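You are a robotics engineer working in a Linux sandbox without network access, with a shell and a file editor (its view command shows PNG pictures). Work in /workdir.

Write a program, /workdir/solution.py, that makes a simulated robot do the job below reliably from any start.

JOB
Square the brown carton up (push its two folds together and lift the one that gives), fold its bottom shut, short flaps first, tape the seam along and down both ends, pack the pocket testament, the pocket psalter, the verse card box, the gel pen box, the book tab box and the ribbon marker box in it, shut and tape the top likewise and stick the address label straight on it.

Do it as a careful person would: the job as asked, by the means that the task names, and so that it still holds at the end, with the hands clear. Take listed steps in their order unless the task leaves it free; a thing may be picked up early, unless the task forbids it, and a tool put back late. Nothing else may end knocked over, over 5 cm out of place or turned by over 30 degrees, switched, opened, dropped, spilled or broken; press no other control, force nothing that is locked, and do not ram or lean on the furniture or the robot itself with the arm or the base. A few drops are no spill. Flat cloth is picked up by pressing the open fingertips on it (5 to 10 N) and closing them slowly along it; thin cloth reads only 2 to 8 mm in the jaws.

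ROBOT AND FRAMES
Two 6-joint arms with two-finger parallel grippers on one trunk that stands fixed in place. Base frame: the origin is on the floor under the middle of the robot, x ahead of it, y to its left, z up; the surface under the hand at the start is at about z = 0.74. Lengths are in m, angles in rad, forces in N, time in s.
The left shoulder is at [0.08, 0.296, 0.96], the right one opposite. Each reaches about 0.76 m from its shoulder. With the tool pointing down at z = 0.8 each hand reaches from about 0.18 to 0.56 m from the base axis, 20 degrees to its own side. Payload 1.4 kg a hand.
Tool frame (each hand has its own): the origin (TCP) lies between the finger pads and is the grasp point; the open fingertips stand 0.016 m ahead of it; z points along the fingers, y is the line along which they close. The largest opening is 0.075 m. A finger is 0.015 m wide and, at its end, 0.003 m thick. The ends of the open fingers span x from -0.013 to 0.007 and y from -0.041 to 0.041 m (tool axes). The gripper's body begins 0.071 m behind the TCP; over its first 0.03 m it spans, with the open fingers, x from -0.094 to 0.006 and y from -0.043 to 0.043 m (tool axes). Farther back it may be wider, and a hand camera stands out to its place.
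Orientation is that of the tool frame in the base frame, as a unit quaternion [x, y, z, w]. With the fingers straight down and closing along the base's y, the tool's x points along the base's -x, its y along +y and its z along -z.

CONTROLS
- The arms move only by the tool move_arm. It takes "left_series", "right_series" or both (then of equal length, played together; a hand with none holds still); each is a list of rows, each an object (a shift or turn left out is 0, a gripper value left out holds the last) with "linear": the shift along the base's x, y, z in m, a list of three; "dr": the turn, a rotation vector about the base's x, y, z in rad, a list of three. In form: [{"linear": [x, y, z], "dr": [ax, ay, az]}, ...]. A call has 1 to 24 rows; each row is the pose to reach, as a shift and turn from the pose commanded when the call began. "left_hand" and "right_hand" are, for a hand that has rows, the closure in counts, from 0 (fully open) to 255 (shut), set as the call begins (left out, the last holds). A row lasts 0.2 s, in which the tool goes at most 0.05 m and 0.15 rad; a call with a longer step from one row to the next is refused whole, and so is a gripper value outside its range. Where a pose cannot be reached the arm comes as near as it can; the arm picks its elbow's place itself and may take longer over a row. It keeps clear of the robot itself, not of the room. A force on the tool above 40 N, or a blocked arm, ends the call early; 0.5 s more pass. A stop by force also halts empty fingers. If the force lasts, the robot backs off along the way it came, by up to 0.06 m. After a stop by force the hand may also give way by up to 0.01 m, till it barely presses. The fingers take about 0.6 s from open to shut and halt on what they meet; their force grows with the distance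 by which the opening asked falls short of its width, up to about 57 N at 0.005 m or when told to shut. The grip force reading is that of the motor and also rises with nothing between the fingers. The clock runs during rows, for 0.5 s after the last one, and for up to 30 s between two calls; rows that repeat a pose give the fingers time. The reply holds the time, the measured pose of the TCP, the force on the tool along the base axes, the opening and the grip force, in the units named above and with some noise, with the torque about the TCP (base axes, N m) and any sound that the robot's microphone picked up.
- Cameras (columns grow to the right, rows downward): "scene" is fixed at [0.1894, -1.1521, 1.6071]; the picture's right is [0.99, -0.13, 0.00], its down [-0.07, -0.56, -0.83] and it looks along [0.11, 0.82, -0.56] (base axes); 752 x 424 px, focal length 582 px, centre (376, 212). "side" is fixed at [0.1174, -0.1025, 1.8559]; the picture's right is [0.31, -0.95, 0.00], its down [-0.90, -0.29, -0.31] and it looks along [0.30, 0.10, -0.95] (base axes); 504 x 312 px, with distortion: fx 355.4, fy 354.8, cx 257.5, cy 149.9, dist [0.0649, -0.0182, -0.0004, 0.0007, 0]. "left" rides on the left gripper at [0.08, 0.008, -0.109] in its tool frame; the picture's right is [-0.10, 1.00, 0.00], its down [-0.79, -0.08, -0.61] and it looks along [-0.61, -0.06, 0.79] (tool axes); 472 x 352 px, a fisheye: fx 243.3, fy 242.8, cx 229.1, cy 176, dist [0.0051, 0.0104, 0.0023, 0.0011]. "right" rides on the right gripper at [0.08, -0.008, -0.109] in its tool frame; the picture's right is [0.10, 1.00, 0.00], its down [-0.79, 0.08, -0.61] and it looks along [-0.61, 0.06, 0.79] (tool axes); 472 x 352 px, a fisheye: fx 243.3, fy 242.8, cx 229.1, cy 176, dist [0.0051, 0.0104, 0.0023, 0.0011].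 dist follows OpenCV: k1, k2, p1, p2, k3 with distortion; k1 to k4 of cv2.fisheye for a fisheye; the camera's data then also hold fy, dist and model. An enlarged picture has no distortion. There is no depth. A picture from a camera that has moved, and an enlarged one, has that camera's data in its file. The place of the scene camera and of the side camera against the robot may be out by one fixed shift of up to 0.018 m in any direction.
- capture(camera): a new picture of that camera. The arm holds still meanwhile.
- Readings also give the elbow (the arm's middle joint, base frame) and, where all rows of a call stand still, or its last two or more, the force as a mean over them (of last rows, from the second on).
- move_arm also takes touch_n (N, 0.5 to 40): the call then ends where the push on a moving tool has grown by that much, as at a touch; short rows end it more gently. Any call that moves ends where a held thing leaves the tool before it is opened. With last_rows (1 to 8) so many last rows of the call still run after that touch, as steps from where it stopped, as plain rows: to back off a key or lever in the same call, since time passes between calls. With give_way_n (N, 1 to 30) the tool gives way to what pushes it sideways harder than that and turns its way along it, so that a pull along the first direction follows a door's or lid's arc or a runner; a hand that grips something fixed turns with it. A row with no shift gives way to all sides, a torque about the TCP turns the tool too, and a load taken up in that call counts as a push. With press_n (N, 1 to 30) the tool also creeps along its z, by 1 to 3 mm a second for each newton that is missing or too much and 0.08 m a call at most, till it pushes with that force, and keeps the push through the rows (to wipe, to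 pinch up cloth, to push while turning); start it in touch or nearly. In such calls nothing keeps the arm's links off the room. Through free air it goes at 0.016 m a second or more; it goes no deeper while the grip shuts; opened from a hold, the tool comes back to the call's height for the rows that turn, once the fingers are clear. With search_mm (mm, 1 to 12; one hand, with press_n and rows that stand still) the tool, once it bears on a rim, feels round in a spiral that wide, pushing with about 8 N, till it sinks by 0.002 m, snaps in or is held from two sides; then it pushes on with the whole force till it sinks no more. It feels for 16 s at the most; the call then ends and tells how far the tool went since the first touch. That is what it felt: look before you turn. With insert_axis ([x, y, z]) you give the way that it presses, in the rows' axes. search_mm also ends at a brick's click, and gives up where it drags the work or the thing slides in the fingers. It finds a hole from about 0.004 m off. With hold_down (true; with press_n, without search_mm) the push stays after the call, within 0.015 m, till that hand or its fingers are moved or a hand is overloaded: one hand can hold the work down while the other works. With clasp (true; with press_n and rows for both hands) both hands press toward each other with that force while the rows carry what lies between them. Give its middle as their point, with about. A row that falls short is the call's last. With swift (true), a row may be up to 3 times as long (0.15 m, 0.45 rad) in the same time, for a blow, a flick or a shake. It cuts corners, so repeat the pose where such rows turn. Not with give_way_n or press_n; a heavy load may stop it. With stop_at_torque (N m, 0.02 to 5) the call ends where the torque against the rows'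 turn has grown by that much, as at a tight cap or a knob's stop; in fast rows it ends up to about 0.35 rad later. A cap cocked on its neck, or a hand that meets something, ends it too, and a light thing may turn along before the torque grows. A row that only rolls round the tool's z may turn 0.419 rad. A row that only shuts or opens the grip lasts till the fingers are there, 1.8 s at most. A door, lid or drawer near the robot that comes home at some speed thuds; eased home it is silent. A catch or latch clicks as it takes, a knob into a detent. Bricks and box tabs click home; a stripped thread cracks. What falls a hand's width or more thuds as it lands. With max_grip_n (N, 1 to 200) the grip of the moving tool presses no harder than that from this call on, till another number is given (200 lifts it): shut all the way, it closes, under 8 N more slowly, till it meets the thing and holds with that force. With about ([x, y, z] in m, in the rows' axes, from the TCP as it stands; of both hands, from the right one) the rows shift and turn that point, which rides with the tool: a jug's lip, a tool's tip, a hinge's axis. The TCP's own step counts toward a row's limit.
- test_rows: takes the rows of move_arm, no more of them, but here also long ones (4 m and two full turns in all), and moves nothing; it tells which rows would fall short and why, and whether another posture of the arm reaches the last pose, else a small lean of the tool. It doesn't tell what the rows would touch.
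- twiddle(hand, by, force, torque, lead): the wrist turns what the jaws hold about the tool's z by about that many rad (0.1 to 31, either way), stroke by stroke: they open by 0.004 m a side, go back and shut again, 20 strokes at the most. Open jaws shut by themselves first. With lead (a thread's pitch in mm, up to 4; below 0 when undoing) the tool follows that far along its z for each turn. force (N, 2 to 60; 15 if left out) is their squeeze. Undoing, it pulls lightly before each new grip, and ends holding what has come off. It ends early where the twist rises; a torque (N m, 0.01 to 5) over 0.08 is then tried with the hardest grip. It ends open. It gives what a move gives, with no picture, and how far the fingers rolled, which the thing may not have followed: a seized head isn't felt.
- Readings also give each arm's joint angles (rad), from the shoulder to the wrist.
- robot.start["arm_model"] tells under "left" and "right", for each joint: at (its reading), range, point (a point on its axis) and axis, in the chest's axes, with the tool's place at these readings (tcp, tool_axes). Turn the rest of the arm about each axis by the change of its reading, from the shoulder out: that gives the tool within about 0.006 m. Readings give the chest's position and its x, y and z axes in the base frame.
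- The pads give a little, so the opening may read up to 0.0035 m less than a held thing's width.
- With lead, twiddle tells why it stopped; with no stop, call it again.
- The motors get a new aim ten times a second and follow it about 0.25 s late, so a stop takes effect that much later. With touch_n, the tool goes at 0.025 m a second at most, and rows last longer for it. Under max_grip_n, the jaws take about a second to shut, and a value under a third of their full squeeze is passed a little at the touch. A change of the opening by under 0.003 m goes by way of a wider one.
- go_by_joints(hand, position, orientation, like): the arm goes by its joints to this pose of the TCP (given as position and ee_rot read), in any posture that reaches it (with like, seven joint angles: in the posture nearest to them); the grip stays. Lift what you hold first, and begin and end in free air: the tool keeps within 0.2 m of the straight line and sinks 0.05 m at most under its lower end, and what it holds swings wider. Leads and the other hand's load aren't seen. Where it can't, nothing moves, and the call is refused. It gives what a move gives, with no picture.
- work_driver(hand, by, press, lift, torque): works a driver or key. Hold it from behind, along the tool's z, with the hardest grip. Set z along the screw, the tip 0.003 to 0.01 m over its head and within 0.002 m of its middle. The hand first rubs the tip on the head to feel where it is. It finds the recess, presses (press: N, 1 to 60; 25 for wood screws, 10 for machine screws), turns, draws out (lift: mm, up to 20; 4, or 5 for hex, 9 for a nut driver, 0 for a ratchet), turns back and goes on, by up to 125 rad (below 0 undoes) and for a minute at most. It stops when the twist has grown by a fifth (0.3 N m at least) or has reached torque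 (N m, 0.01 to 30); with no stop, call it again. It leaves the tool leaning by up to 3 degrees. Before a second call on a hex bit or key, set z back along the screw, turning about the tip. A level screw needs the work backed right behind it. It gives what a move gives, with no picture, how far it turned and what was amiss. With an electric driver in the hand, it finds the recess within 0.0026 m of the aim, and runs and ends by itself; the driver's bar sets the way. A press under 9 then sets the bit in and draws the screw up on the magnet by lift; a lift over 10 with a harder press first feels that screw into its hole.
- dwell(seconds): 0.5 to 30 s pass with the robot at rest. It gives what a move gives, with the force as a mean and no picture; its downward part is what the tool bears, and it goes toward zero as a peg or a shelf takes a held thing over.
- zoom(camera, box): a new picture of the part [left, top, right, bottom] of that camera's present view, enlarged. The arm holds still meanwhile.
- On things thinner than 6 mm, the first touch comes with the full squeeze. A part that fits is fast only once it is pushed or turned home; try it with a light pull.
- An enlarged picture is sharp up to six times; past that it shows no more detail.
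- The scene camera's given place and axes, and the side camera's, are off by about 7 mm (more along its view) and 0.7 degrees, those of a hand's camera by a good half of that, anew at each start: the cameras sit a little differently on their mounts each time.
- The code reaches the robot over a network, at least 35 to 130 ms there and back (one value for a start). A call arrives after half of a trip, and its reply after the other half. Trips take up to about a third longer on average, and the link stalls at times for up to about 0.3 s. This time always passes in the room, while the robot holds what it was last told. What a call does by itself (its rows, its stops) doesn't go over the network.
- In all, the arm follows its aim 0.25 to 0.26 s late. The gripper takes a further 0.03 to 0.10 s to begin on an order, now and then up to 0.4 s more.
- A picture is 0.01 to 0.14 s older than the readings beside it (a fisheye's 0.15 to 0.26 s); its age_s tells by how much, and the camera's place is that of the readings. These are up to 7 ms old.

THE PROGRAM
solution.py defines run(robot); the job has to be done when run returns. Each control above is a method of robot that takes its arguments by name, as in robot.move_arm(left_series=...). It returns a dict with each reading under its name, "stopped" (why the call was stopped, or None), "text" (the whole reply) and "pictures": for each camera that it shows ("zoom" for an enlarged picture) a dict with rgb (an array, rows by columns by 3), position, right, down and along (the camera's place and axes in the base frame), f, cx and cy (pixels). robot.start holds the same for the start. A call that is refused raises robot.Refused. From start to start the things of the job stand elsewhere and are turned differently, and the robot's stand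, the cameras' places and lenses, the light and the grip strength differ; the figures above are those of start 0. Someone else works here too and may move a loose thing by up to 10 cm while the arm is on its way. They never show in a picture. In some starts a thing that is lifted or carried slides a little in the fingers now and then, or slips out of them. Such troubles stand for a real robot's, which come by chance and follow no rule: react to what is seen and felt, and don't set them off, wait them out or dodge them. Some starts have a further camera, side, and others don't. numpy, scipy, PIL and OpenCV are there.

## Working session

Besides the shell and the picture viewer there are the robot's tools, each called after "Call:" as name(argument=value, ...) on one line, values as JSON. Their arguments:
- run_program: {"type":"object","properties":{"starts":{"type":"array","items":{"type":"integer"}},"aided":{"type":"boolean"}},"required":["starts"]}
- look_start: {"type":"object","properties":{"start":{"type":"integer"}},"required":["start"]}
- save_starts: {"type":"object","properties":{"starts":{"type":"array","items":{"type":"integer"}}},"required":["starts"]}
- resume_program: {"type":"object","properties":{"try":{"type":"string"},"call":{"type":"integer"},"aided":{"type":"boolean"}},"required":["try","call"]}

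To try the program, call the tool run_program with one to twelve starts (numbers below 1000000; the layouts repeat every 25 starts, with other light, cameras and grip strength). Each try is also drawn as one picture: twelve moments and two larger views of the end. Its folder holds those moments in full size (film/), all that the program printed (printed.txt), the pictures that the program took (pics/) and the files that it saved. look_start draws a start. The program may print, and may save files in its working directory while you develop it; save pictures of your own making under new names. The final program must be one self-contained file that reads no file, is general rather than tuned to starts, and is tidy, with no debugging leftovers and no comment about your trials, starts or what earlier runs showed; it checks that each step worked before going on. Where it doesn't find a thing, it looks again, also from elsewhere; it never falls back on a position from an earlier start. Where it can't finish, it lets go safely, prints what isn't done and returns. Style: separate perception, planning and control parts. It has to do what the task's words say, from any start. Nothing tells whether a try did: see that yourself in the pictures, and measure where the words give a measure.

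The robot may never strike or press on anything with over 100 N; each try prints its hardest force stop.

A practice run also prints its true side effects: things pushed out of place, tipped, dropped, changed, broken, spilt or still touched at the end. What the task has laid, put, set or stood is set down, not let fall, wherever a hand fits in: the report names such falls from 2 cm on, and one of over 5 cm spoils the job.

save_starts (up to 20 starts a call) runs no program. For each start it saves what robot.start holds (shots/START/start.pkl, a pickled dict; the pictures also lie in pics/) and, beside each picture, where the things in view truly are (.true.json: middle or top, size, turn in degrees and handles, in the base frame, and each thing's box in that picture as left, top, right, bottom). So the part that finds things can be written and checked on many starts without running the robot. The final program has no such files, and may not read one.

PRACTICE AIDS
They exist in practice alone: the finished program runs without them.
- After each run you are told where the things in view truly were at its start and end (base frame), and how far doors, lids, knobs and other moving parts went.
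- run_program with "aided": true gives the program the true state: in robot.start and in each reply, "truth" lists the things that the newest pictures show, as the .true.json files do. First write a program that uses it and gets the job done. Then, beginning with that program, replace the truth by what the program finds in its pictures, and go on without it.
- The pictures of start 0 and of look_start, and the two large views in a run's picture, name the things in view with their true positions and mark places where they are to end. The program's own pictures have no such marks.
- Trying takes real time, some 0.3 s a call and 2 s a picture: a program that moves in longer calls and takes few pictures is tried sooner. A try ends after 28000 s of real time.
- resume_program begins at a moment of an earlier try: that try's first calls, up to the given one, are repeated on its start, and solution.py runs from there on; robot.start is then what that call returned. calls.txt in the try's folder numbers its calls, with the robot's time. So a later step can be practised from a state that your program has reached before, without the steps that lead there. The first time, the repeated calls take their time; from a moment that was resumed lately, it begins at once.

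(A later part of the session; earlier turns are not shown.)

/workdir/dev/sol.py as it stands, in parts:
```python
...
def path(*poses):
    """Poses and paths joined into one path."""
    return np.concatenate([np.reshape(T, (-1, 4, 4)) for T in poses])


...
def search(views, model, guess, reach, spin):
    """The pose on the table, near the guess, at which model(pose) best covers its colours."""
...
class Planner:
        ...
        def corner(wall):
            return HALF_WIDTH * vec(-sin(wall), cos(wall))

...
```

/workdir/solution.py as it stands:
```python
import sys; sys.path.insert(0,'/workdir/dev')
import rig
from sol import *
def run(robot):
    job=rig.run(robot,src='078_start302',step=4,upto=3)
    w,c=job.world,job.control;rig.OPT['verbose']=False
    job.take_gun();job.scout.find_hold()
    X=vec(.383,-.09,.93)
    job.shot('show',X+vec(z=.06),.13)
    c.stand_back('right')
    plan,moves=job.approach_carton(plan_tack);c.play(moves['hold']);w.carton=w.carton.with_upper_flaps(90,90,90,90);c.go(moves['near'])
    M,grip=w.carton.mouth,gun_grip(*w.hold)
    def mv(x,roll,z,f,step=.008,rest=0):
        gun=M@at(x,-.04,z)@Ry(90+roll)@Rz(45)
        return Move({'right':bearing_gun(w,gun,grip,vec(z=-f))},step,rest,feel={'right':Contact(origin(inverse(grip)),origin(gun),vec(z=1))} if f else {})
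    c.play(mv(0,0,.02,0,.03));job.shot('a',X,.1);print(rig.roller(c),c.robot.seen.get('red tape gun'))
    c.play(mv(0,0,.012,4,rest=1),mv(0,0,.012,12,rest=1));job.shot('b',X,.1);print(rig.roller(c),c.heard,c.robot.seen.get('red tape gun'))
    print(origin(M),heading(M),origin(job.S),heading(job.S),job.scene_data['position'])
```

```bash
cd /workdir && cat src/50_planning.py src/45_scout.py
```

```text
# ======================================================================================
# Planning: clearances, routes and the tuning of manoeuvres
# ======================================================================================

# A point of the tool that bears on a surface, the spot where it is expected, the surface's normal,
# and how far along that the surface may be from the spot.
Contact = namedtuple("Contact", "point spot normal slack", defaults=(0.033,))


def tip_contact(tool, normal, slack=0.033):
    return Contact(TIP, place(tool, [TIP])[0], normal, slack)


@dataclass
class Move:
    """Paths of one or both hands, played together."""

    paths: dict
    step: float = 0.04                                  # the longest shift in one row
    rest: int = 0                                       # rows of standing still at the end
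    opening: dict = field(default_factory=dict)         # set as the move begins
    touch: tuple = ()                                   # what fingertips and load may touch
    ignore: tuple = ()                                  # what moves along, or is gone by then
    feel: dict = field(default_factory=dict)            # pressing hands -> the Contact at the end, or None

    def of(self, hand):
        """One hand's share of the move."""
        return replace(self, paths={hand: self.paths[hand]},
                       opening={h: width for h, width in self.opening.items() if h == hand})


def gaps(centres, radii, solids):
    """The clearance between balls (... x n x 3) and the nearest solid."""
    nearest = np.full(centres.shape[:-1], 1.0)
    for solid in solids:
        local = np.abs((centres - origin(solid.pose)) @ solid.pose[:3, :3])
        if solid.form == "drum":
            local = vec(np.hypot(local[..., 0], local[..., 1]), 0, local[..., 2])
        beyond = local - solid.half
        nearest = np.minimum(nearest, norm(np.maximum(beyond, 0)) + np.minimum(beyond.max(-1), 0))
    return nearest - radii


def ball_gaps(a, a_radii, b, b_radii):
    squares = (a * a).sum(-1)[..., None] + (b * b).sum(-1)[..., None, :]
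    distances = np.sqrt(np.maximum(squares - 2 * a @ np.swapaxes(b, -1, -2), 0))
    return (distances - a_radii[:, None] - b_radii).min((-1, -2))


def filling_balls(solids):
    centres, radii = [np.zeros((0, 3))], []
    for solid in solids:
        radius = max(solid.half.min(), 0.01)
        spans = np.maximum(solid.half - radius, 0) * (0.8 if solid.form == "drum" else 1.0)
        axes = [np.linspace(-span, span, 1 + int(np.ceil(span / radius / 1.5))) for span in spans]
        grid = np.stack(np.meshgrid(*axes), -1).reshape(-1, 3)
        centres.append(place(solid.pose, grid))
        radii += [radius] * len(grid)
    return np.concatenate(centres), np.array(radii)


class Planner:
    """Rates moves by their room: 1 or more is comfortable, under 0 collides or is out of reach."""

    JOINT_ROOM, FREE_ROOM, WORK_ROOM, ARM_ROOM, SELF_ROOM = 0.1, 0.02, 0.008, 0.05, 0.02

    def __init__(self, world):
        self.world = world
        self.obstacles = world.obstacles()
        self.loads = {hand: filling_balls(world.load.get(hand, ())) for hand in HANDS}
        self.tools = {hand: world.tool(hand) for hand in HANDS}
        self.random = np.random.default_rng(0)

    def rooms(self, move, tools, opening):
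        """The room of each pose (columns) in each respect (rows)."""
        near = [s for name, group in self.obstacles.items() for s in group
                if name in move.touch and name not in move.ignore]
        far = [s for name, group in self.obstacles.items() for s in group
               if name not in move.touch + move.ignore]
        rows, true, nominal = [], [], []
        for hand, arm in self.world.arms.items():
            poses = path(move.paths.get(hand, tools[hand]))
            q, joint_room = arm.posture(poses)
            load, load_radii = self.loads[hand]
            balls = np.concatenate([arm.balls(q, opening[hand]), place(poses, load)], 1)
            radii = np.r_[BALL_RADIUS, load_radii]
            true += [balls, radii]
            nominal += [arm.balls(q, opening[hand], true=False), BALL_RADIUS]
            if hand in move.paths:
                held = np.arange(len(BALL_RADIUS), len(radii))
                whole, body, limb, tool = ((balls[:, part], radii[part]) for part in (
                    np.r_[MOVING_BALLS, held], BODY_BALLS, LIMB_BALLS, np.r_[TOOL_BALLS, held]))
                free = np.c_[gaps(*whole, far + STAND), gaps(*nominal[-2:], STAND)[:, MOVING_BALLS]]
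                rows += [joint_room / self.JOINT_ROOM, free.min(-1) / self.FREE_ROOM,
                         gaps(*body, near).min(-1) / self.WORK_ROOM,
                         ball_gaps(*limb, *tool) / self.SELF_ROOM]
        return np.array(rows + [np.minimum(ball_gaps(*true), ball_gaps(*nominal)) / self.ARM_ROOM])

    def clearance(self, hand):
        """How far the arm and its load are now from the nearest thing."""
        return self.rooms(Move({hand: self.tools[hand]}), self.tools, self.world.opening)[1, 0] * self.FREE_ROOM

    def rate(self, moves):
        """The least room of a manoeuvre, and a cost that sums up what is lacking."""
        tools, opening = dict(self.tools), dict(self.world.opening)
        least = []
        for move in moves.values():
            opening.update(move.opening)
            least += list(self.rooms(move, tools, opening).min(1))
            tools.update({hand: path(poses)[-1] for hand, poses in move.paths.items()})
        return min(least), (np.maximum(1 - np.array(least), 0) ** 2).sum()

    def descend(self, rate, starts, spread, low, high, rounds):
        """Random descent on the cost until the room is comfortable; gives room and argument."""
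        room, cost, best = min(((*rate(x), x) for x in starts), key=lambda result: result[1])
        for _ in range(rounds):
            if room >= 0.95:
                break
            chosen = self.random.random(len(best)) < max(0.4, 1.5 / len(best))
            size = 10 ** self.random.uniform(-1.3, 0)
            x = np.clip(best + size * chosen * self.random.normal(0, spread, len(best)), low, high)
            result = rate(x)
            if result[1] < cost:
                (room, cost), best = result, x
        return room, best

    def tune(self, build, rounds=250, **ranges):
        """The manoeuvre build(**values) with most room; ranges are (preferred, low, high)."""
        preferred, low, high = np.array(list(ranges.values()), float).T

        def rate(x):
            room, cost = self.rate(build(**dict(zip(ranges, x))))
            return room, cost + 0.3 * (((x - preferred) / (high - low)) ** 2).sum()

        room, best = self.descend(rate, [preferred], (high - low) / 2, low, high, rounds)
        values = dict(zip(ranges, best))
        return Plan(room, values, build(**values))

    def route(self, hand, goal, opening):
        """A path through free air from where the hand is to the goal, or None."""
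        arm = self.world.arms[hand]
        first, last = arm.posture(path(self.tools[hand], goal))[0]
        opening = {**self.world.opening, hand: max(opening, self.world.opening[hand])}
        ends = self.rooms(Move({hand: path(self.tools[hand], goal)}), self.tools, opening)

        def through(vias):
            corners = np.vstack([first, vias.reshape(2, 6), last])
            marks = np.r_[0, np.cumsum(np.abs(np.diff(corners, axis=0) * LEVERS).max(1) + 1e-6)]
            along = np.linspace(0, marks[-1], 2 + int(marks[-1] / 0.02))
            q = np.stack([np.interp(along, marks, joint) for joint in corners.T], 1)
            return arm.tool(q, sag=0.0), along

        def rate(vias):
            poses, along = through(vias)
            # Close to the ends no more room is asked for than the ends themselves have.
            asked = np.minimum(ends[:, :1] + 6 * along, ends[:, 1:] + 6 * (along[-1] - along))
            room = self.rooms(Move({hand: poses}), self.tools, opening) + 1 - np.minimum(asked, 1)
            return room.min(), (np.maximum(1 - room, 0) ** 2).sum() + along[-1]

        straight = np.linspace(first, last, 4)[1:3]
        starts = [(straight + lift * RAISE).ravel() for lift in (0, 0.2, 0.4, 0.7)]
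        low, high = np.tile(JOINT_LOW + 0.1, 2), np.tile(JOINT_HIGH - 0.1, 2)
        room, vias = self.descend(rate, np.clip(starts, low, high), 0.6, low, high, 500)
        return through(vias)[0][1:] if room > 0.4 else None


Plan = namedtuple("Plan", "room values moves")
LEVERS = np.array([0.45, 0.45, 0.35, 0.25, 0.2, 0.15])      # how far a joint's turn moves the hand
RAISE = np.array([0, -1.0, 0, 0, 0, 0])                     # the joint motion that lifts the hand

GAZE = at(0.08, 0, -0.109) @ Ry(-17)        # the middle of what a hand's camera sees past the fingers


def bearing(world, hand, target):
    """The direction, as a yaw, in which a point lies from an arm's foot."""
    outward = target - origin(world.arms[hand].foot)
    return np.degrees(np.arctan2(outward[1], outward[0]))


def plan_look(world, hand, target, distance, tilt, swing=0.0, roll=0.0):
    """Aim a hand's camera at a point, tilted from the vertical and swung out of the arm's plane."""
    facing = shift(target) @ Rz(bearing(world, hand, target))
    opening = {} if hand in world.load else {hand: FULL_OPENING}

    def build(distance, tilt, swing, roll):
        gaze = facing @ Rz(swing) @ Ry(-tilt) @ DOWN @ at(z=-distance) @ Rz(roll)
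        return {"hover": Move({hand: gaze @ inverse(GAZE)}, opening=opening)}

    return Planner(world).tune(build, distance=(distance, distance - 0.06, distance + 0.1),
                               tilt=(tilt, tilt - 35, tilt + 35), swing=(swing, swing - 35, swing + 35),
                               roll=(roll, roll - 30, roll + 30))


def plan_stand_back(world, hand):
    """Take a hand away from the carton; an empty one faces it from there."""
    if hand == "right" and world.hold is not None:
        return plan_show_gun(world, -0.27, 0.03)
    return plan_look(world, hand, origin(world.carton.middle), 0.42, 48, 15 * (hand == "right"))


# Distance, tilt, swing and roll of the left hand's looks at the flat carton that together
# reveal the arm's errors; the right hand's are their mirror images.
CALIBRATION_LOOKS = ((0.27, 55, -50, 0), (0.3, 30, -25, 30), (0.27, 55, 0, 30), (0.35, 45, 25, 60),
                     (0.27, 55, -25, -60), (0.27, 45, -25, -90), (0.27, 45, 0, -30),
                     (0.27, 45, 50, -60), (0.27, 30, 75, -30))
class Scout:
    """Leads the hand cameras to where they see a thing, and enters what they find in the world."""

    FOUND = 0.4         # the least share of a model's outline that must be seen

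    def __init__(self, control):
        self.control, self.world = control, control.world
        self.cameras = {hand: Camera(control.robot.start, hand) for hand in HANDS}
        self.unsettled = ()     # the states that the carton may be in, for as long as it is not found

    def glance(self, hand, target, radius):
        """A view of a ball round the target, from where the hand is."""
        camera = self.cameras[hand]
        return camera.view(self.world, self.control.zoom(hand, camera.box(self.world, target, radius)))

    def look(self, hand, target, radius, *stance):
        self.control.begin(plan_look(self.world, hand, target, *stance))
        return self.glance(hand, target, radius)

    def stayed(self, solids, hands):
        """Whether a thing is still where it was, as the hands that have come close see it."""
        corners = all_corners(solids)
        middle = corners.mean(0)
        views = [self.glance(hand, middle, norm(corners - middle).max() + 0.04) for hand in hands]
        offset, quality = displacement(views, solids)
        return quality > self.FOUND and norm(offset) < 0.006

    # ---- the first look round ----

    def survey(self):
        self.calibrate()
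        world = self.world
        x, y, _ = origin(world.carton.ground)
        world.zone = (min(x - 0.06, 0.37), x + 0.06, min(y - 0.1, 0.02), y - 0.01)
        world.gun = on_table(x + 0.14, y - 0.4) @ at(z=GUN_HALF_WIDTH)
        world.feeder = on_table(x, y - 0.5) @ at(z=LABEL_HEIGHT)
        self.find_gun()
        self.find_label()
        world.gun_home = world.gun
        self.control.stand_back("right")
        self.overview(ITEMS)

    def calibrate(self):
        """Find the flat carton, and from many views of it the errors of both arms."""
        world = self.world
        table, sheet = fixed_solids(Carton(on_table(0.36, 0.03)))
        table = table._replace(pose=at(z=0.06) @ table.pose)        # with what is not yet known on it
        world.fixed = [table, sheet]
        wide = [self.look(hand, vec(0.43, y, TABLE), 0.4, 0.4, 20) for hand, y in (("right", -0.3), ("left", 0.2))]
        ground = settle(wide, search(wide, flat_solids, on_table(0.41, 0.03), 0.2, 40))
        world.fixed = [table, fixed_solids(Carton(ground))[1]]
        middle, views = origin(ground @ at(y=-HALF_WIDTH)), []
        for hand, s in SIDE.items():
            for distance, tilt, swing, roll in CALIBRATION_LOOKS:
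                with suppress(Setback):
                    views.append(self.look(hand, middle, 0.27, distance, tilt, s * swing, s * roll))
        arms, ground, qualities = calibrate(views, ground)
        require(np.sum(qualities > 0.3) >= 15, "the views of the flat carton disagree")
        world.arms, world.carton = arms, Carton(ground)
        world.fixed = fixed_solids(world.carton)

    # ---- the carton ----

    def carton_views(self, wide):
        """Two views of the carton, with the hands out of the way; wide ones are taken from above."""
        world, middle = self.world, origin(self.world.carton.middle)
        self.control.stand_back()
        if wide:
            views = [self.look("left", middle, 0.45, 0.42, 25, swing) for swing in (-25, 25)]
        else:
            views = [self.glance("left", middle, 0.3),
                     self.look("left", middle, 0.3, 0.36, 60, -40) if "right" in world.load else
                     self.glance("right", middle, 0.3)]
        others = [s for name, group in world.obstacles().items() if name in ("gun", *world.items) for s in group]
        others += [s for hand, load in world.load.items() for s in moved(world.tool(hand), load)]
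        return [view.disregard(others) for view in views]

    def find_carton(self, *states):
        """See where the carton is and in which of the states; gives the views."""
        states = self.unsettled = states or self.unsettled or [self.world.carton]
        for wide, reaches in ((False, (0.04, 0.14)), (True, (0.04, 0.25))):
            views = self.carton_views(wide)
            for reach in reaches:
                fits = [fit_carton(views, state, reach) for state in states]
                fits += [(replace(carton, bottom=state.bottom, top=state.top), quality)
                         for (carton, quality), state in zip(fits, states)]
                # Brown things behind the carton must not pass for a flap, so misses count more than hits.
                carton, quality = max(fits, key=lambda fit: coverage(views, fit[0].solids()) @ (1, -3))
                if quality > self.FOUND:
                    self.world.carton, self.unsettled = carton, ()
                    return views
        raise Setback("the carton is not to be seen")

    def bare_parts(self, views):
        """The parts of the upper end that are seen to lack tape."""
        return {part for part, share in taped_shares(views, self.world.carton).items() if share < 0.9}

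    # ---- the gun and the label ----

    STANCES = ((0.33, 20), (0.4, 35, 30), (0.4, 35, -30))

    def find_gun(self):
        world, views = self.world, []
        for stance, spin in zip(self.STANCES, (50, 180, 180)):
            views.append(self.look("right", origin(world.gun @ at(-0.14, 0.05)), stance[0] - 0.06, *stance))
            lying = on_table(*origin(world.gun)[:2], heading(world.gun)) @ at(z=GUN_HALF_WIDTH)
            gun, quality = locate(views, gun_solids, lying, 0.15, spin)
            if quality > 0.6:
                world.gun = gun
                return
        gun, quality = fit_leaning_gun(views, gun)
        require(quality > self.FOUND, "the tape gun is not to be seen")
        world.gun = gun

    def sight_along_seam(self, target, radius, distance, tilt, swing, held):
        """The left hand's view of a thing that is held over the seam, trued by the carton in it."""
        carton, target = self.world.carton, origin(target)
        along_seam = heading(carton.ground) - 90 - bearing(self.world, "left", target)
        view = self.look("left", target, radius, distance, tilt, along_seam + swing)
        view.pose = shift(-displacement([copy(view).disregard(held)], carton.solids())[0]) @ view.pose
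        return view

    def find_hold(self):
        """See how the gun sits in the right hand."""
        world, control = self.world, self.control
        control.begin(plan_show_gun(world))
        gun = moved(control.tool("right"), world.load["right"])
        views = [self.sight_along_seam(world.carton.mouth @ at(0, -0.03, 0.07), 0.26, 0.38, tilt, swing, gun)
                 .disregard(world.carton.solids()) for tilt, swing in ((65, 0), (55, -15))]
        hold, quality = fit_hold(views, control.tool("right"), world.hold)
        require(quality > self.FOUND / 2, "the tape gun is not to be seen in the hand")
        world.hold_gun(hold)

    def find_label(self):
        world = self.world
        for stance in self.STANCES:
            views = [self.look("right", origin(world.feeder), stance[0] - 0.13, *stance)]
            rough = search(views, lambda top: label_solids(top) + feeder_solids(top), world.feeder, 0.15, 30)
            label, quality = locate(views, label_solids, rough, 0.012, 6)
            if quality > self.FOUND:
                world.feeder = label
                return
        raise Setback("the label is not to be seen on its feeder")

    def find_pinch(self, guess):
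        """How the right hand pinches the label, seen against the carton; None if it holds none."""
        world, control, mouth = self.world, self.control, self.world.carton.mouth
        control.go(Move(laying(mouth, guess, -0.03, 0.08)))
        views = [self.sight_along_seam(mouth @ at(0, 0.01, 0.03), 0.17, 0.3, tilt, swing,
                                       label_solids(control.tool("right") @ inverse(label_grip(*guess))))
                 for tilt, swing in ((42, 0), (32, 25))]
        pinch, quality = fit_pinch(views, control.tool("right"), guess)
        return pinch if quality > self.FOUND else None

    def label_on_carton(self):
        """The label's pose on the carton's top, or None."""
        mouth = self.world.carton.mouth
        self.control.stand_back("right")
        for stance in self.STANCES:
            view = self.look("left", origin(mouth), 0.17, *stance)
            label, quality = locate([view], label_solids, mouth @ Rz(90), 0.06, 60)
            if quality > self.FOUND:
                return label
        return None

    # ---- the goods ----

    def overview(self, names):
        """Find goods anywhere on the left half of the table."""
        views, missing = [], set(names)
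        for looks in ([(0.33, 0.28, 10, 0), (0.58, 0.28, 35, 0)], [(0.6, 0.15, 35, -25), (0.4, 0.45, 25, 20)]):
            for x, y, tilt, swing in looks if missing else ():
                views.append(self.look("left", vec(x, y, TABLE), 0.3, 0.38, tilt, swing))
                views[-1].disregard(self.world.carton.solids())
            for name in sorted(missing):
                ground, quality = locate(views, partial(item_solids, name), on_table(0.48, 0.28), 0.3, 90)
                right, wrong = coverage(views, item_solids(name, ground))
                if quality > self.FOUND or (quality > 0.1 and right > 2 * wrong):
                    self.world.items[name] = ground
                    missing.remove(name)
        require(not missing, f"not to be seen: {', '.join(missing)}")

    def find_item(self, name):
        world = self.world
        for swing in (0, 25):
            view = self.look("left", origin(world.items[name]), 0.17, 0.3, 25, swing)
            ground, quality = locate([view.disregard(world.carton.solids())], partial(item_solids, name),
                                     world.items[name], 0.12, 90)
            if quality > self.FOUND:
                world.items[name] = ground
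                return
            self.overview([name])
        raise Setback(f"the {name} is not to be seen clearly")

    def sights(self, name):
        """Whether the left hand, from close by, still sees the item; corrects its place."""
        ground, views = self.world.items[name], [self.glance("left", origin(self.world.items[name]), 0.12)]
        x, quality = refine(views, lambda x: item_solids(name, nudged(ground, x)), [0.01, 0.01, 5], (30, 15, 6))
        self.world.items[name] = nudged(ground, x)
        return quality > self.FOUND

    def find_packed(self, name, berth=None):
        """Whether the item lies in the carton: near its berth, under the hand, or else anywhere."""
        world, model = self.world, partial(item_solids, name)
        ground = world.carton.ground
        if berth is not None:
            views = [self.glance("left", origin(ground @ berth), 0.13)]
            places = [search(views, model, ground @ berth, 0.04, 30)]
        else:
            views = [self.look("left", origin(ground), 0.17, 0.38, 5, swing) for swing in (-30, 30)]
            places = [search(views, model, ground @ at(z=FLOOR + z), 0.06, 90) for z in (0, 0.022, 0.044)]
        found = max(places, key=lambda pose: agreement(views, model(pose)))
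        right, wrong = coverage(views, model(found))
        if right > 0.5 * wrong:
            world.packed[name] = inverse(ground) @ found
            world.items.pop(name, None)
        return name in world.packed
```

```bash
cd /workdir && grep -h -i -o "out of reach[^\"]\{0,200\}" runs/078_start*/log.txt | sort | uniq -c | head; grep -h "row" runs/078_start*/log.txt | head; cat tools/sum tools/log; cat runs/078_start307/printed.txt | tail -5
```

```text
      1 out of reach, approached as far as the arm can: row 1 (row 1: the arm would meet the robot's body; short by 0.013 m and 0.035 rad)
      1 out of reach, approached as far as the arm can: row 5 (row 5: joint 4 at its end (1 is at the shoulder); short by 0.004 m and 0.035 rad)
stopped in row 2 (right hand): the force on the tool passed its limit at 42 N (the readings are from after the stop); the commanded pose is now the measured one
right hand out of reach, approached as far as the arm can: row 5 (row 5: joint 4 at its end (1 is at the shoulder); short by 0.004 m and 0.035 rad)
pack the goods: stopped in row 2 (left hand): the held thing left the tool; the commanded pose is now the measured one
tape the top: left hand out of reach, approached as far as the arm can: row 1 (row 1: the arm would meet the robot's body; short by 0.013 m and 0.035 rad)
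stopped in row 11 (right hand): the arm was blocked; the commanded pose is now the measured one
stopped in row 13 (right hand): the arm was blocked (hand on something outside); the commanded pose is now the measured one
stopped in row 12 (right hand): the arm was blocked; the commanded pose is now the measured one
stopped in row 6 (right hand): the held thing left the tool; the commanded pose is now the measured one
tape the bottom: stopped in row 4 (right hand): the force on the tool passed its limit at 50 N (the readings are from after the stop); the commanded pose is now the measured one
tape the bottom: stopped in row 5 (right hand): the force on the tool passed its limit at 40 N (the readings are from after the stop); the commanded pose is now the measured one
#!/bin/bash
# sum run: per start, last step and setbacks
for d in /workdir/runs/$1_start*; do echo "${d##*start} $(grep '^== step' $d/log.txt | tail -1 | cut -c4-)"; awk '/^== step/{s=$3} /^[a-zA-Z]/{print "    " s ": " substr($0,1,'${W:-110}')}' $d/log.txt | uniq -c | sed 's/^ *1 //;s/^ *\([0-9]*\)  /  x\1/'; done
#!/bin/bash
# log pattern [start] [run]: the dev log of the last run (of that start)
d=$(ls -d /workdir/runs/${3:-*}_start${2:-*} | sort -V | tail -1)
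grep -E "${1:-.}" $d/log.txt | sed 's/  */ /g; s/\[ /[/g; s/, /,/g; s/ 0\./ ./g; s/find_//' | cut -c1-${W:-170}
```

```bash
cd /workdir && grep -h -o "[a-z]* hand out of reach.\{0,330\}" runs/*/log.txt runs/*/printed.txt runs/*/calls.txt 2>/dev/null | sort -u | awk 'length>150' | head -8
```

```text
right hand out of reach, approached as far as the arm can: row 18 (row 18: joint 4 at its end (1 is at the shoulder); short by 0.003 m and 0.017 rad)']
right hand out of reach, approached as far as the arm can: row 18 (row 18: joint 4 at its end (1 is at the shoulder); short by 0.004 m and 0.087 rad)']
right hand out of reach, approached as far as the arm can: row 23 (row 23: joint 4 at its end (1 is at the shoulder); short by 0.019 m and 0.035 rad)']
```

```bash
cd /workdir && grep -h -o "out of reach, approached.\{0,330\}" -r runs --include=*.txt 2>/dev/null | grep -E "rows|\).*\(" | sort -u | head -8
```

```text
(no output)
```

```bash
cd /workdir && cat src/00_head.py && tools/ed <<'E'
sub('60','''        trouble = self.reply["stopped"] or next((line for line in lines if "out of reach" in line), None)
''','''        trouble = self.reply["stopped"] or shortfall(lines, max(map(len, rows.values())))
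''')
sub('60','''class Control:
''','''def shortfall(lines, last_row):
    """The line of a reply that tells of rows out of reach, unless they only cut a small corner."""
    for line in lines:
        short = re.search(r"(\\d+) \\(.*short by ([\\d.]+) m", line)
        if "out of reach" in line and not (short and int(short[1]) < last_row and float(short[2]) < 0.015):
            return line
    return None


class Control:
''')
sub('00','from collections','import re\nfrom collections')
E
tools/sol "tries=3" && cat solution.py && python3 -c "
import sys;sys.path.insert(0,'dev')
import sol
print(sol.shortfall(['right hand out of reach, approached as far as the arm can: row 5 (row 5: joint 4 at its end (1 is at the shoulder); short by 0.004 m and 0.035 rad)'],6))
print(sol.shortfall(['right hand out of reach, approached as far as the arm can: row 5 (row 5: joint 4 at its end (1 is at the shoulder); short by 0.004 m and 0.035 rad)'],5))"
```

```text
"""Set up, pack, tape and label a shipping carton with two arms.

The file has five parts: models (geometry, arms, things), perception, planning,
control, and the job, which strings the steps together and checks each of them.
Poses are 4 x 4 matrices in the base frame; a stack of them is a path. Lengths
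are in metres and forces in newtons; angles are in degrees, except joint angles.
"""
from collections import namedtuple
from contextlib import contextmanager, suppress
from copy import copy
from dataclasses import dataclass, field, replace
from functools import partial

import cv2
import numpy as np
from scipy.optimize import least_squares
from scipy.spatial.transform import Rotation

HANDS = ("left", "right")
SIDE = {"left": 1.0, "right": -1.0}
TABLE = 0.74


class Setback(Exception):
    """A step did not have its effect, or cannot be carried out."""


def require(condition, complaint):
    if not condition:
        raise Setback(complaint)
import sys; sys.path.insert(0,'/workdir/dev')
import rig
def run(robot): rig.run(robot,tries=3)
None
right hand out of reach, approached as far as the arm can: row 5 (row 5: joint 4 at its end (1 is at the shoulder); short by 0.004 m and 0.035 rad)
```

Call:
run_program(starts=[403,405,412,417], aided=true)

```text
start 403: the program ran to its end; ended at 1070 s after 469 calls; force stops 0; side effects: none; picture: runs/089_start403/film.png
truly, at the start (base frame, m): brown carton middle [0.32, -0.058, 0.742], turned -87.0 degrees; pocket testament middle [0.248, 0.171, 0.752], turned 7.0 degrees; brown carton inside top [0.276, -0.06, 0.818], turned -87.0 degrees; pocket psalter middle [0.243, 0.303, 0.749], turned -29.0 degrees; verse card box middle [0.373, 0.131, 0.752], turned -111.0 degrees; gel pen box middle [0.478, 0.249, 0.751], turned -177.0 degrees; book tab box middle [0.366, 0.241, 0.75], turned 45.0 degrees; ribbon marker box middle [0.595, 0.188, 0.75], turned 12.0 degrees; address label middle [0.255, -0.53, 0.815], turned -88.0 degrees; brown carton left bottom flap middle [0.233, -0.028,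 0.748], turned to 0.0 degrees (shut 90.0, open 0.0); brown carton front bottom flap middle [0.232, -0.063, 0.742], turned to 0.0 degrees (shut 90.0, open 0.0); brown carton left wall middle [0.318, -0.023, 0.748], turned to 2.0 degrees (shut 90.0, open 0.0); brown carton back bottom flap middle [0.24, -0.212, 0.751], turned to 0.0 degrees (shut 90.0, open 0.0); brown carton back wall middle [0.329, -0.207, 0.751], turned to 178.0 degrees (shut 90.0, open 0.0); brown carton left top flap middle [0.403, -0.018, 0.748], turned to 0.0 degrees (shut 90.0, open 0.0); brown carton front top flap middle [0.409, -0.052, 0.742], turned to 0.0 degrees (shut 90.0, open 0.0)
truly, at the end (base frame, m): brown carton middle [0.451, -0.063, 0.792], turned -90.0 degrees; pocket testament middle [0.339, -0.12, 0.759], turned 2.0 degrees; brown carton inside top [0.374, -0.063, 0.748], turned -90.0 degrees; pocket psalter middle [0.243, 0.303, 0.749], turned -29.0 degrees; verse card box middle [0.373, 0.131, 0.752], turned -111.0 degrees; gel pen box middle [0.405, -0.074, 0.758], turned -180.0 degrees; book tab box middle [0.366, 0.241, 0.75], turned 45.0 degrees; ribbon marker box middle [0.595, 0.188, 0.75], turned 12.0 degrees; address label middle [0.255, -0.53, 0.815], turned -88.0 degrees; brown carton right top flap middle [0.374, -0.178, 0.877], turned to -0.0 degrees (shut 90.0, open 0.0); brown carton left top flap middle [0.374, 0.045, 0.877], turned to 1.2 degrees (shut 90.0, open 0.0); brown carton back top flap middle [0.298, -0.069, 0.881], turned to 0.9 degrees (shut 90.0, open 0.0); brown carton right wall middle [0.374, -0.178, 0.792], turned to 87.6 degrees (shut 90.0, open 0.0); brown carton left wall middle [0.374, 0.045, 0.792], turned to 87.6 degrees (shut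 90.0, open 0.0); brown carton back wall middle [0.297, -0.069, 0.792], turned to 92.4 degrees (shut 90.0, open 0.0); brown carton front top flap middle [0.451, -0.063, 0.881], turned to 0.1 degrees (shut 90.0, open 0.0)
truly, parts that move: brown carton left bottom flap turns from 90 (shut) to 0 (open) degrees: 0 at the start, 0 to 150.2 on the way, 89.9 at the end; brown carton front bottom flap turns from 90 (shut) to 0 (open) degrees: 0 at the start, -1.5 to 90.3 on the way, 90.2 at the end; brown carton left wall turns from 90 (shut) to 0 (open) degrees: 2 at the start, 2 to 107.7 on the way, 87.6 at the end; brown carton back bottom flap turns from 90 (shut) to 0 (open) degrees: 0 at the start, -1.5 to 90.4 on the way, 90 at the end; brown carton back wall turns from 90 (shut) to 0 (open) degrees: 178 at the start, 45 to 178 on the way, 92.4 at the end; brown carton left top flap turns from 90 (shut) to 0 (open) degrees: 0 at the start, 0 to 1.4 on the way, 1.2 at the end; brown carton front top flap turns from 90 (shut) to 0 (open) degrees: 0 at the start, -2.2 to 0.2 on the way, 0.1 at the end; brown carton back top flap turns from 90 (shut) to 0 (open) degrees: 0 at the start, 0 to 0.9 on the way, 0.9 at the end

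start 405: the program ran to its end; ended at 946 s after 415 calls; force stops 0; side effects: none; picture: runs/089_start405/film.png
truly, at the start (base frame, m): brown carton middle [0.386, -0.017, 0.742], turned -73.0 degrees; pocket testament middle [0.305, 0.236, 0.752], turned 109.0 degrees; brown carton inside top [0.344, -0.03, 0.818], turned -73.0 degrees; pocket psalter middle [0.368, 0.346, 0.749], turned 87.0 degrees; verse card box middle [0.472, 0.22, 0.752], turned 89.0 degrees; gel pen box middle [0.569, 0.245, 0.751], turned 179.0 degrees; book tab box middle [0.476, 0.352, 0.75], turned -49.0 degrees; ribbon marker box middle [0.678, 0.293, 0.75], turned -34.0 degrees; address label middle [0.355, -0.492, 0.815], turned -87.0 degrees; brown carton front bottom flap middle [0.301, -0.043, 0.742], turned to 0.0 degrees (shut 90.0, open 0.0); brown carton left bottom flap middle [0.295, -0.008, 0.748], turned to 0.0 degrees (shut 90.0, open 0.0); brown carton back bottom flap middle [0.346, -0.186, 0.751], turned to 0.0 degrees (shut 90.0, open 0.0); brown carton left wall middle [0.376, 0.017, 0.748], turned to 2.0 degrees (shut 90.0, open 0.0); brown carton back wall middle [0.431, -0.16, 0.751], turned to 178.0 degrees (shut 90.0, open 0.0); brown carton front top flap middle [0.471, 0.009, 0.742], turned to 0.0 degrees (shut 90.0, open 0.0); brown carton left top flap middle [0.457, 0.042, 0.748], turned to 0.0 degrees (shut 90.0, open 0.0)
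truly, at the end (base frame, m): brown carton middle [0.507, -0.021, 0.792], turned -87.0 degrees; pocket testament middle [0.305, 0.236, 0.752], turned 109.0 degrees; brown carton inside top [0.43, -0.025, 0.748], turned -87.0 degrees; pocket psalter middle [0.368, 0.346, 0.749], turned 87.0 degrees; verse card box middle [0.472, 0.22, 0.752], turned 89.0 degrees; gel pen box middle [0.569, 0.245, 0.751], turned 179.0 degrees; book tab box middle [0.476, 0.352, 0.75], turned -49.0 degrees; ribbon marker box middle [0.678, 0.293, 0.75], turned -34.0 degrees; address label middle [0.355, -0.492, 0.815], turned -87.0 degrees; brown carton right top flap middle [0.436, -0.139, 0.877], turned to -0.0 degrees (shut 90.0, open 0.0); brown carton left top flap middle [0.424, 0.083, 0.877], turned to 1.1 degrees (shut 90.0, open 0.0); brown carton back top flap middle [0.354, -0.035, 0.881], turned to 0.4 degrees (shut 90.0, open 0.0); brown carton right wall middle [0.436, -0.139, 0.792], turned to 87.6 degrees (shut 90.0, open 0.0); brown carton left wall middle [0.424, 0.084, 0.792], turned to 87.6 degrees (shut 90.0, open 0.0); brown carton back wall middle [0.354, -0.035, 0.792], turned to 92.4 degrees (shut 90.0, open 0.0); brown carton front top flap middle [0.507, -0.021, 0.881], turned to 0.0 degrees (shut 90.0, open 0.0)
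truly, parts that move: brown carton front bottom flap turns from 90 (shut) to 0 (open) degrees: 0 at the start, 0 to 90.3 on the way, 90.1 at the end; brown carton left bottom flap turns from 90 (shut) to 0 (open) degrees: 0 at the start, 0 to 152.1 on the way, 89.8 at the end; brown carton back bottom flap turns from 90 (shut) to 0 (open) degrees: 0 at the start, 0 to 90.4 on the way, 90.1 at the end; brown carton left wall turns from 90 (shut) to 0 (open) degrees: 2 at the start, 2 to 135.1 on the way, 87.6 at the end; brown carton back wall turns from 90 (shut) to 0 (open) degrees: 178 at the start, 45 to 178 on the way, 92.4 at the end; brown carton front top flap turns from 90 (shut) to 0 (open) degrees: 0 at the start, -4.3 to 0.2 on the way, 0 at the end; brown carton left top flap turns from 90 (shut) to 0 (open) degrees: 0 at the start, 0 to 4 on the way, 1.1 at the end; brown carton back top flap turns from 90 (shut) to 0 (open) degrees: 0 at the start, 0 to 0.4 on the way, 0.4 at the end

start 412: the program ran to its end; ended at 1621 s after 715 calls; force stops 1, the hardest at 40 N; side effects: none; picture: runs/089_start412/film.png
truly, at the start (base frame, m): brown carton middle [0.389, 0.088, 0.742], turned -77.0 degrees; pocket testament middle [0.319, 0.254, 0.752], turned -84.0 degrees; brown carton inside top [0.345, 0.078, 0.818], turned -77.0 degrees; pocket psalter middle [0.335, 0.352, 0.749], turned -117.0 degrees; verse card box middle [0.432, 0.259, 0.752], turned -90.0 degrees; gel pen box middle [0.565, 0.36, 0.751], turned -9.0 degrees; book tab box middle [0.471, 0.387, 0.75], turned 179.0 degrees; ribbon marker box middle [0.659, 0.241, 0.75], turned -103.0 degrees; address label middle [0.388, -0.429, 0.815], turned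 -101.0 degrees; brown carton front bottom flap middle [0.302, 0.068, 0.742], turned to 0.0 degrees (shut 90.0, open 0.0); brown carton left bottom flap middle [0.298, 0.103, 0.748], turned to 0.0 degrees (shut 90.0, open 0.0); brown carton back bottom flap middle [0.336, -0.078, 0.751], turned to 0.0 degrees (shut 90.0, open 0.0); brown carton right bottom flap middle [0.347, -0.111, 0.744], turned to -0.0 degrees (shut 90.0, open 0.0); brown carton left wall middle [0.381, 0.122, 0.748], turned to 2.0 degrees (shut 90.0, open 0.0); brown carton back wall middle [0.422, -0.058, 0.751], turned to 178.0 degrees (shut 90.0, open 0.0); brown carton right wall middle [0.43, -0.093, 0.744], turned to 2.0 degrees (shut 90.0, open 0.0)
truly, at the end (base frame, m): brown carton middle [0.498, 0.02, 0.792], turned -91.0 degrees; pocket testament middle [0.389, -0.033, 0.759], turned -176.0 degrees; brown carton inside top [0.421, 0.021, 0.748], turned -91.0 degrees; pocket psalter middle [0.388, -0.042, 0.78], turned -179.0 degrees; verse card box middle [0.394, -0.041, 0.801], turned 179.0 degrees; gel pen box middle [0.458, -0.011, 0.758], turned 180.0 degrees; book tab box middle [0.486, 0.314, 0.75], turned -179.0 degrees; ribbon marker box middle [0.459, -0.036, 0.779], turned 180.0 degrees; address label middle [0.381, 0.019, 0.845], turned -1.0 degrees; brown carton right top flap middle [0.419, -0.055, 0.839], turned to 89.8 degrees (shut 90.0, open 0.0); brown carton back top flap middle [0.382, 0.017, 0.843], turned to 90.1 degrees (shut 90.0, open 0.0); brown carton left top flap middle [0.423, 0.092, 0.838], turned to 92.3 degrees (shut 90.0, open 0.0); brown carton right wall middle [0.42, -0.093, 0.792], turned to 88.2 degrees (shut 90.0, open 0.0); brown carton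 back wall middle [0.344, 0.017, 0.792], turned to 91.8 degrees (shut 90.0, open 0.0); brown carton left wall middle [0.422, 0.131, 0.792], turned to 88.2 degrees (shut 90.0, open 0.0); brown carton front top flap middle [0.46, 0.021, 0.843], turned to 90.2 degrees (shut 90.0, open 0.0)
truly, parts that move: brown carton front bottom flap turns from 90 (shut) to 0 (open) degrees: 0 at the start, 0 to 90.5 on the way, 90 at the end; brown carton left bottom flap turns from 90 (shut) to 0 (open) degrees: 0 at the start, 0 to 157 on the way, 89.7 at the end; brown carton back bottom flap turns from 90 (shut) to 0 (open) degrees: 0 at the start, 0 to 90.4 on the way, 90 at the end; brown carton right bottom flap turns from 90 (shut) to 0 (open) degrees: -0 at the start, -0 to 153.7 on the way, 89.7 at the end; brown carton left wall turns from 90 (shut) to 0 (open) degrees: 2 at the start, 2 to 114.7 on the way, 88.2 at the end; brown carton back wall turns from 90 (shut) to 0 (open) degrees: 178 at the start, 45 to 178 on the way, 91.8 at the end; brown carton right wall turns from 90 (shut) to 0 (open) degrees: 2 at the start, 2 to 135 on the way, 88.2 at the end; brown carton left top flap turns from 90 (shut) to 0 (open) degrees: 0 at the start, 0 to 155.8 on the way, 92.3 at the end

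start 417: the program ran to its end; ended at 313 s after 153 calls; force stops 0; side effects: none; picture: runs/089_start417/film.png
truly, at the start (base frame, m): brown carton middle [0.334, 0.1, 0.742], turned -114.0 degrees; pocket testament middle [0.274, 0.306, 0.752], turned 89.0 degrees; brown carton inside top [0.294, 0.119, 0.818], turned -114.0 degrees; pocket psalter middle [0.213, 0.407, 0.749], turned -82.0 degrees; verse card box middle [0.637, 0.426, 0.752], turned -176.0 degrees; gel pen box middle [0.445, 0.325, 0.751], turned -90.0 degrees; book tab box middle [0.373, 0.423, 0.75], turned -113.0 degrees; ribbon marker box middle [0.523, 0.42, 0.75], turned 150.0 degrees; address label middle [0.414, -0.385, 0.815], turned -97.0 degrees; brown carton back wall middle [0.273, -0.036, 0.751], turned to 178.0 degrees (shut 90.0, open 0.0); brown carton back bottom flap middle [0.192, 0.0, 0.751], turned to 0.0 degrees (shut 90.0, open 0.0); brown carton front bottom flap middle [0.253, 0.137, 0.742], turned to 0.0 degrees (shut 90.0, open 0.0); brown carton back top flap middle [0.354, -0.073, 0.751], turned to 0.0 degrees (shut 90.0, open 0.0); brown carton left wall middle [0.349, 0.132, 0.748], turned to 2.0 degrees (shut 90.0, open 0.0); brown carton left bottom flap middle [0.271, 0.167, 0.748], turned to 0.0 degrees (shut 90.0, open 0.0); brown carton front top flap middle [0.415, 0.064, 0.742], turned to 0.0 degrees (shut 90.0, open 0.0)
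truly, at the end (base frame, m): brown carton middle [0.316, 0.071, 0.742], turned -111.0 degrees; pocket testament middle [0.274, 0.306, 0.752], turned 89.0 degrees; brown carton inside top [0.274, 0.087, 0.819], turned -111.0 degrees; pocket psalter middle [0.213, 0.407, 0.749], turned -82.0 degrees; verse card box middle [0.637, 0.426, 0.752], turned -176.0 degrees; gel pen box middle [0.445, 0.325, 0.751], turned -90.0 degrees; book tab box middle [0.373, 0.423, 0.75], turned -113.0 degrees; ribbon marker box middle [0.523, 0.42, 0.75], turned 150.0 degrees; address label middle [0.414, -0.385, 0.815], turned -97.0 degrees; brown carton back wall middle [0.261, -0.069, 0.751], turned to 178.0 degrees (shut 90.0, open 0.0); brown carton right wall middle [0.248, -0.102, 0.744], turned to 2.0 degrees (shut 90.0, open 0.0); brown carton back top flap middle [0.344, -0.101, 0.751], turned to -1.0 degrees (shut 90.0, open 0.0); brown carton right top flap middle [0.328, -0.132, 0.744], turned to 0.0 degrees (shut 90.0, open 0.0); brown carton back bottom flap middle [0.179, -0.036, 0.751], turned to 0.8 degrees (shut 90.0, open 0.0); brown carton left bottom flap middle [0.25, 0.135, 0.749], turned to -0.4 degrees (shut 90.0, open 0.0); brown carton right bottom flap middle [0.169, -0.071, 0.744], turned to -0.3 degrees (shut 90.0, open 0.0)
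truly, parts that move: brown carton back wall turns from 90 (shut) to 0 (open) degrees: 178 at the start, 161.7 to 178 on the way, 178 at the end; brown carton back bottom flap turns from 90 (shut) to 0 (open) degrees: 0 at the start, 0 to 0.8 on the way, 0.8 at the end; brown carton front bottom flap turns from 90 (shut) to 0 (open) degrees: 0 at the start, 0 to 0.8 on the way, 0.8 at the end; brown carton back top flap turns from 90 (shut) to 0 (open) degrees: 0 at the start, -1 to 0 on the way, -1 at the end; brown carton left wall turns from 90 (shut) to 0 (open) degrees: 2 at the start, 2 to 18.3 on the way, 2 at the end; brown carton left bottom flap turns from 90 (shut) to 0 (open) degrees: 0 at the start, -0.4 to 0 on the way, -0.4 at the end; brown carton front top flap turns from 90 (shut) to 0 (open) degrees: 0 at the start, 0 to 0.2 on the way, 0.2 at the end; brown carton right top flap turns from 90 (shut) to 0 (open) degrees: -0 at the start, -0 to -0 on the way, 0 at the end
```

```bash
cd /workdir && tools/sum 089; W=200 tools/log . 417 089 | sed -n '8,80p'
```

```text
403 step 9 call 398 946s cpu 72 pack the goods
  x3   9: pack the goods: the fingers have missed
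  x9: FAIL gave up
405 step 7 call 344 836s cpu 69 pack the goods
  x3   7: pack the goods: the fingers have missed
  x7: FAIL gave up
412 step 18 call 715 1620s cpu 108 end
  x1: stopped in row 3 (left hand): the force on the tool passed its limit at 40 N (the readings are from after the 
  x1: square the carton: the walls have sprung back
  x12: pack the goods: the book tab box is no longer where it was
417 step 1 call 70 136s cpu 12 square the carton
  x3   1: square the carton: the fold has not given
  x1: FAIL gave up
 *70 overview -1,-5,0 -2,-2,1 -2,-4,0 -2,-4,0 -2,-3,0 -5,-4,1 q 1.00 1.00 1.00 1.00 1.00 1.00 1s
== step 1 call 70 136s cpu 12 square the carton
 plan crack .70 5.7s left_pitch=0.0019 right_pitch=-10 left_x=-0.000829 right_x=0.025 feel:r.free[0]=0.70(cam/stand)
 *77 stayed True q .85@3 0s
 #78 crack.lower l:e[0 1 2] F[-2 0 3] r:e[4 2 3] F[0 0 2] | carton[0.334,0.1,0.742] y-114.0 t0 gun[0.368,-0.219,0.769] y9.0 t0
 #79 crack.feel l:e[0 1 3] F[-1 0 5] r:e[2 1 5] F[-1 -1 11] | carton[0.334,0.1,0.743] y-114.0 t0 gun[0.368,-0.219,0.769] y9.0 t0
 #80 crack.rise l:e[0 1 -1] F[1 0 -3] r:e[2 1 1] F[1 1 -4] | carton[0.334,0.1,0.742] y-114.0 t0 gun[0.368,-0.219,0.769] y9.0 t0
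 #81 crack.meet l:e[2 1 0] F[-3 1 1] r:e[1 -2 1] F[-3 -4 2] | carton[0.336,0.107,0.742] y-114.0 t0 gun[0.368,-0.219,0.769] y9.0 t0
 #82 crack.brace l:e[1 1 2] F[-2 1 6] r:e[1 -2 1] F[-3 -4 2] | carton[0.336,0.107,0.742] y-114.0 t0 gun[0.368,-0.219,0.769] y9.0 t0
 #83 crack.load l:e[7 12 -4] F[8 8 3] r:e[-15 -23 1] F[-6 -11 2] | carton[0.336,0.107,0.742] y-114.0 t0 gun[0.368,-0.219,0.769] y9.0 t0
 #84 crack.lift l:e[18 33 -21] F[6 17 6] r:e[-30 -36 -21] F[-3 -16 2] | carton[0.336,0.106,0.742] y-114.0 t0 lw=17
 #85 crack.crease l:e[-1 -1 1] F[-3 -1 1] r:e[1 0 1] F[3 2 0] | carton[0.33,0.091,0.742] y-114.0 t0
 #86 crack.free l:e[-2 -1 0] F[-2 -1 -2] r:e[1 1 1] F[0 1 -3] | carton[0.33,0.091,0.742] y-114.0 t0
 *93 carton 319,96,-23 t0 w1 true 3,1,0 t0 w2 q .92 .93 1s
square the carton: the fold has not given
 plan crack .65 6.1s left_pitch=0.0019 right_pitch=-10 left_x=-0.00258 right_x=0.0234 feel:r.free[0]=0.65(finger/gun)
 *104 stayed True q .62@6 0s
 #105 crack.lower l:e[1 0 1] F[0 0 2] r:e[-1 0 1] F[0 -1 1] | carton[0.33,0.091,0.742] y-114.0 t0 gun[0.368,-0.219,0.769] y9.0 t0
 #106 crack.feel l:e[0 1 2] F[0 0 5] r:e[-1 0 5] F[2 -1 14] | carton[0.33,0.091,0.745] y-114.0 t2 gun[0.368,-0.219,0.769] y9.0 t0
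 #107 crack.rise l:e[0 2 -1] F[3 0 -2] r:e[-1 0 0] F[2 0 -2] | carton[0.331,0.091,0.742] y-114.0 t0 gun[0.368,-0.219,0.769] y9.0 t0
 #108 crack.meet l:e[1 1 0] F[3 0 2] r:e[-1 -2 1] F[-3 -3 1] | carton[0.332,0.1,0.742] y-114.0 t0 gun[0.368,-0.219,0.769] y9.0 t0
 #109 crack.brace l:e[0 1 2] F[1 0 4] r:e[-1 -2 1] F[-2 -2 1] | carton[0.332,0.1,0.742] y-114.0 t0 gun[0.368,-0.219,0.769] y9.0 t0
 #110 crack.load l:e[6 11 -4] F[6 6 6] r:e[-17 -23 1] F[-7 -10 3] | carton[0.332,0.1,0.742] y-114.0 t0 gun[0.368,-0.219,0.769] y9.0 t0
 #111 crack.lift l:e[20 37 -25] F[11 19 6] r:e[-35 -40 -23] F[-8 -24 4] | carton[0.332,0.098,0.742] y-113.0 t0 lw=18 gun[0.368,-0.219,0.769] y9.0 t0
 #112 crack.crease l:e[0 -2 1] F[2 -1 0] r:e[1 -1 1] F[0 1 1] | carton[0.324,0.082,0.742] y-112.0 t0
 #113 crack.free l:e[0 -2 -1] F[1 0 -2] r:e[0 0 -1] F[0 0 -3] | carton[0.324,0.082,0.742] y-112.0 t0
 *120 carton 312,87,-22 t0 w2 true 2,0,0 t0 w2 q .95 .95 1s
square the carton: the fold has not given
 plan crack .55 5.3s left_pitch=0.0019 right_pitch=-10 left_x=-0.00145 right_x=0.0222 feel:r.free[0]=0.55(cam/stand)
 *131 stayed True q .76@4 0s
 #132 crack.lower l:e[2 0 1] F[0 0 3] r:e[-1 0 2] F[-1 1 2] | carton[0.324,0.082,0.742] y-112.0 t0 gun[0.368,-0.221,0.769] y10.0 t0
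 #133 crack.feel l:e[1 0 3] F[-2 0 6] r:e[-1 0 5] F[2 0 18] | carton[0.324,0.082,0.742] y-112.0 t0 gun[0.369,-0.221,0.769] y10.0 t0
 #134 crack.rise l:e[0 0 -2] F[0 1 -4] r:e[-3 0 0] F[3 2 -2] | carton[0.324,0.082,0.742] y-112.0 t0 gun[0.369,-0.221,0.769] y10.0 t0
 #135 crack.meet l:e[2 1 -1] F[0 0 4] r:e[-2 -1 0] F[-3 -3 2] | carton[0.325,0.09,0.742] y-112.0 t0 gun[0.369,-0.221,0.769] y10.0 t0
 #136 crack.brace l:e[1 1 2] F[1 1 5] r:e[-2 -1 0] F[-2 -4 1] | carton[0.325,0.09,0.742] y-112.0 t0 gun[0.369,-0.221,0.769] y10.0 t0
 #137 crack.load l:e[6 11 -5] F[0 7 8] r:e[-17 -22 0] F[-5 -9 2] | carton[0.325,0.09,0.742] y-112.0 t0 gun[0.369,-0.221,0.769] y10.0 t0
 #138 crack.lift l:e[21 40 -30] F[11 21 5] r:e[-38 -43 -26] F[-11 -22 4] | carton[0.325,0.089,0.742] y-111.0 t0 lw=18 gun[0.369,-0.221,0.769] y10.0 t0
 #139 crack.crease l:e[0 -1 1] F[-2 -1 2] r:e[0 0 1] F[1 2 2] | carton[0.316,0.071,0.742] y-111.0 t0
 #140 crack.free l:e[-3 0 -3] F[4 -1 -2] r:e[0 1 -1] F[0 0 -1] | carton[0.316,0.071,0.742] y-111.0 t0
 *147 carton 305,75,-21 t0 w2 true 2,0,0 t0 w2 q .92 .92 1s
square the carton: the fold has not given
FAIL gave up
```

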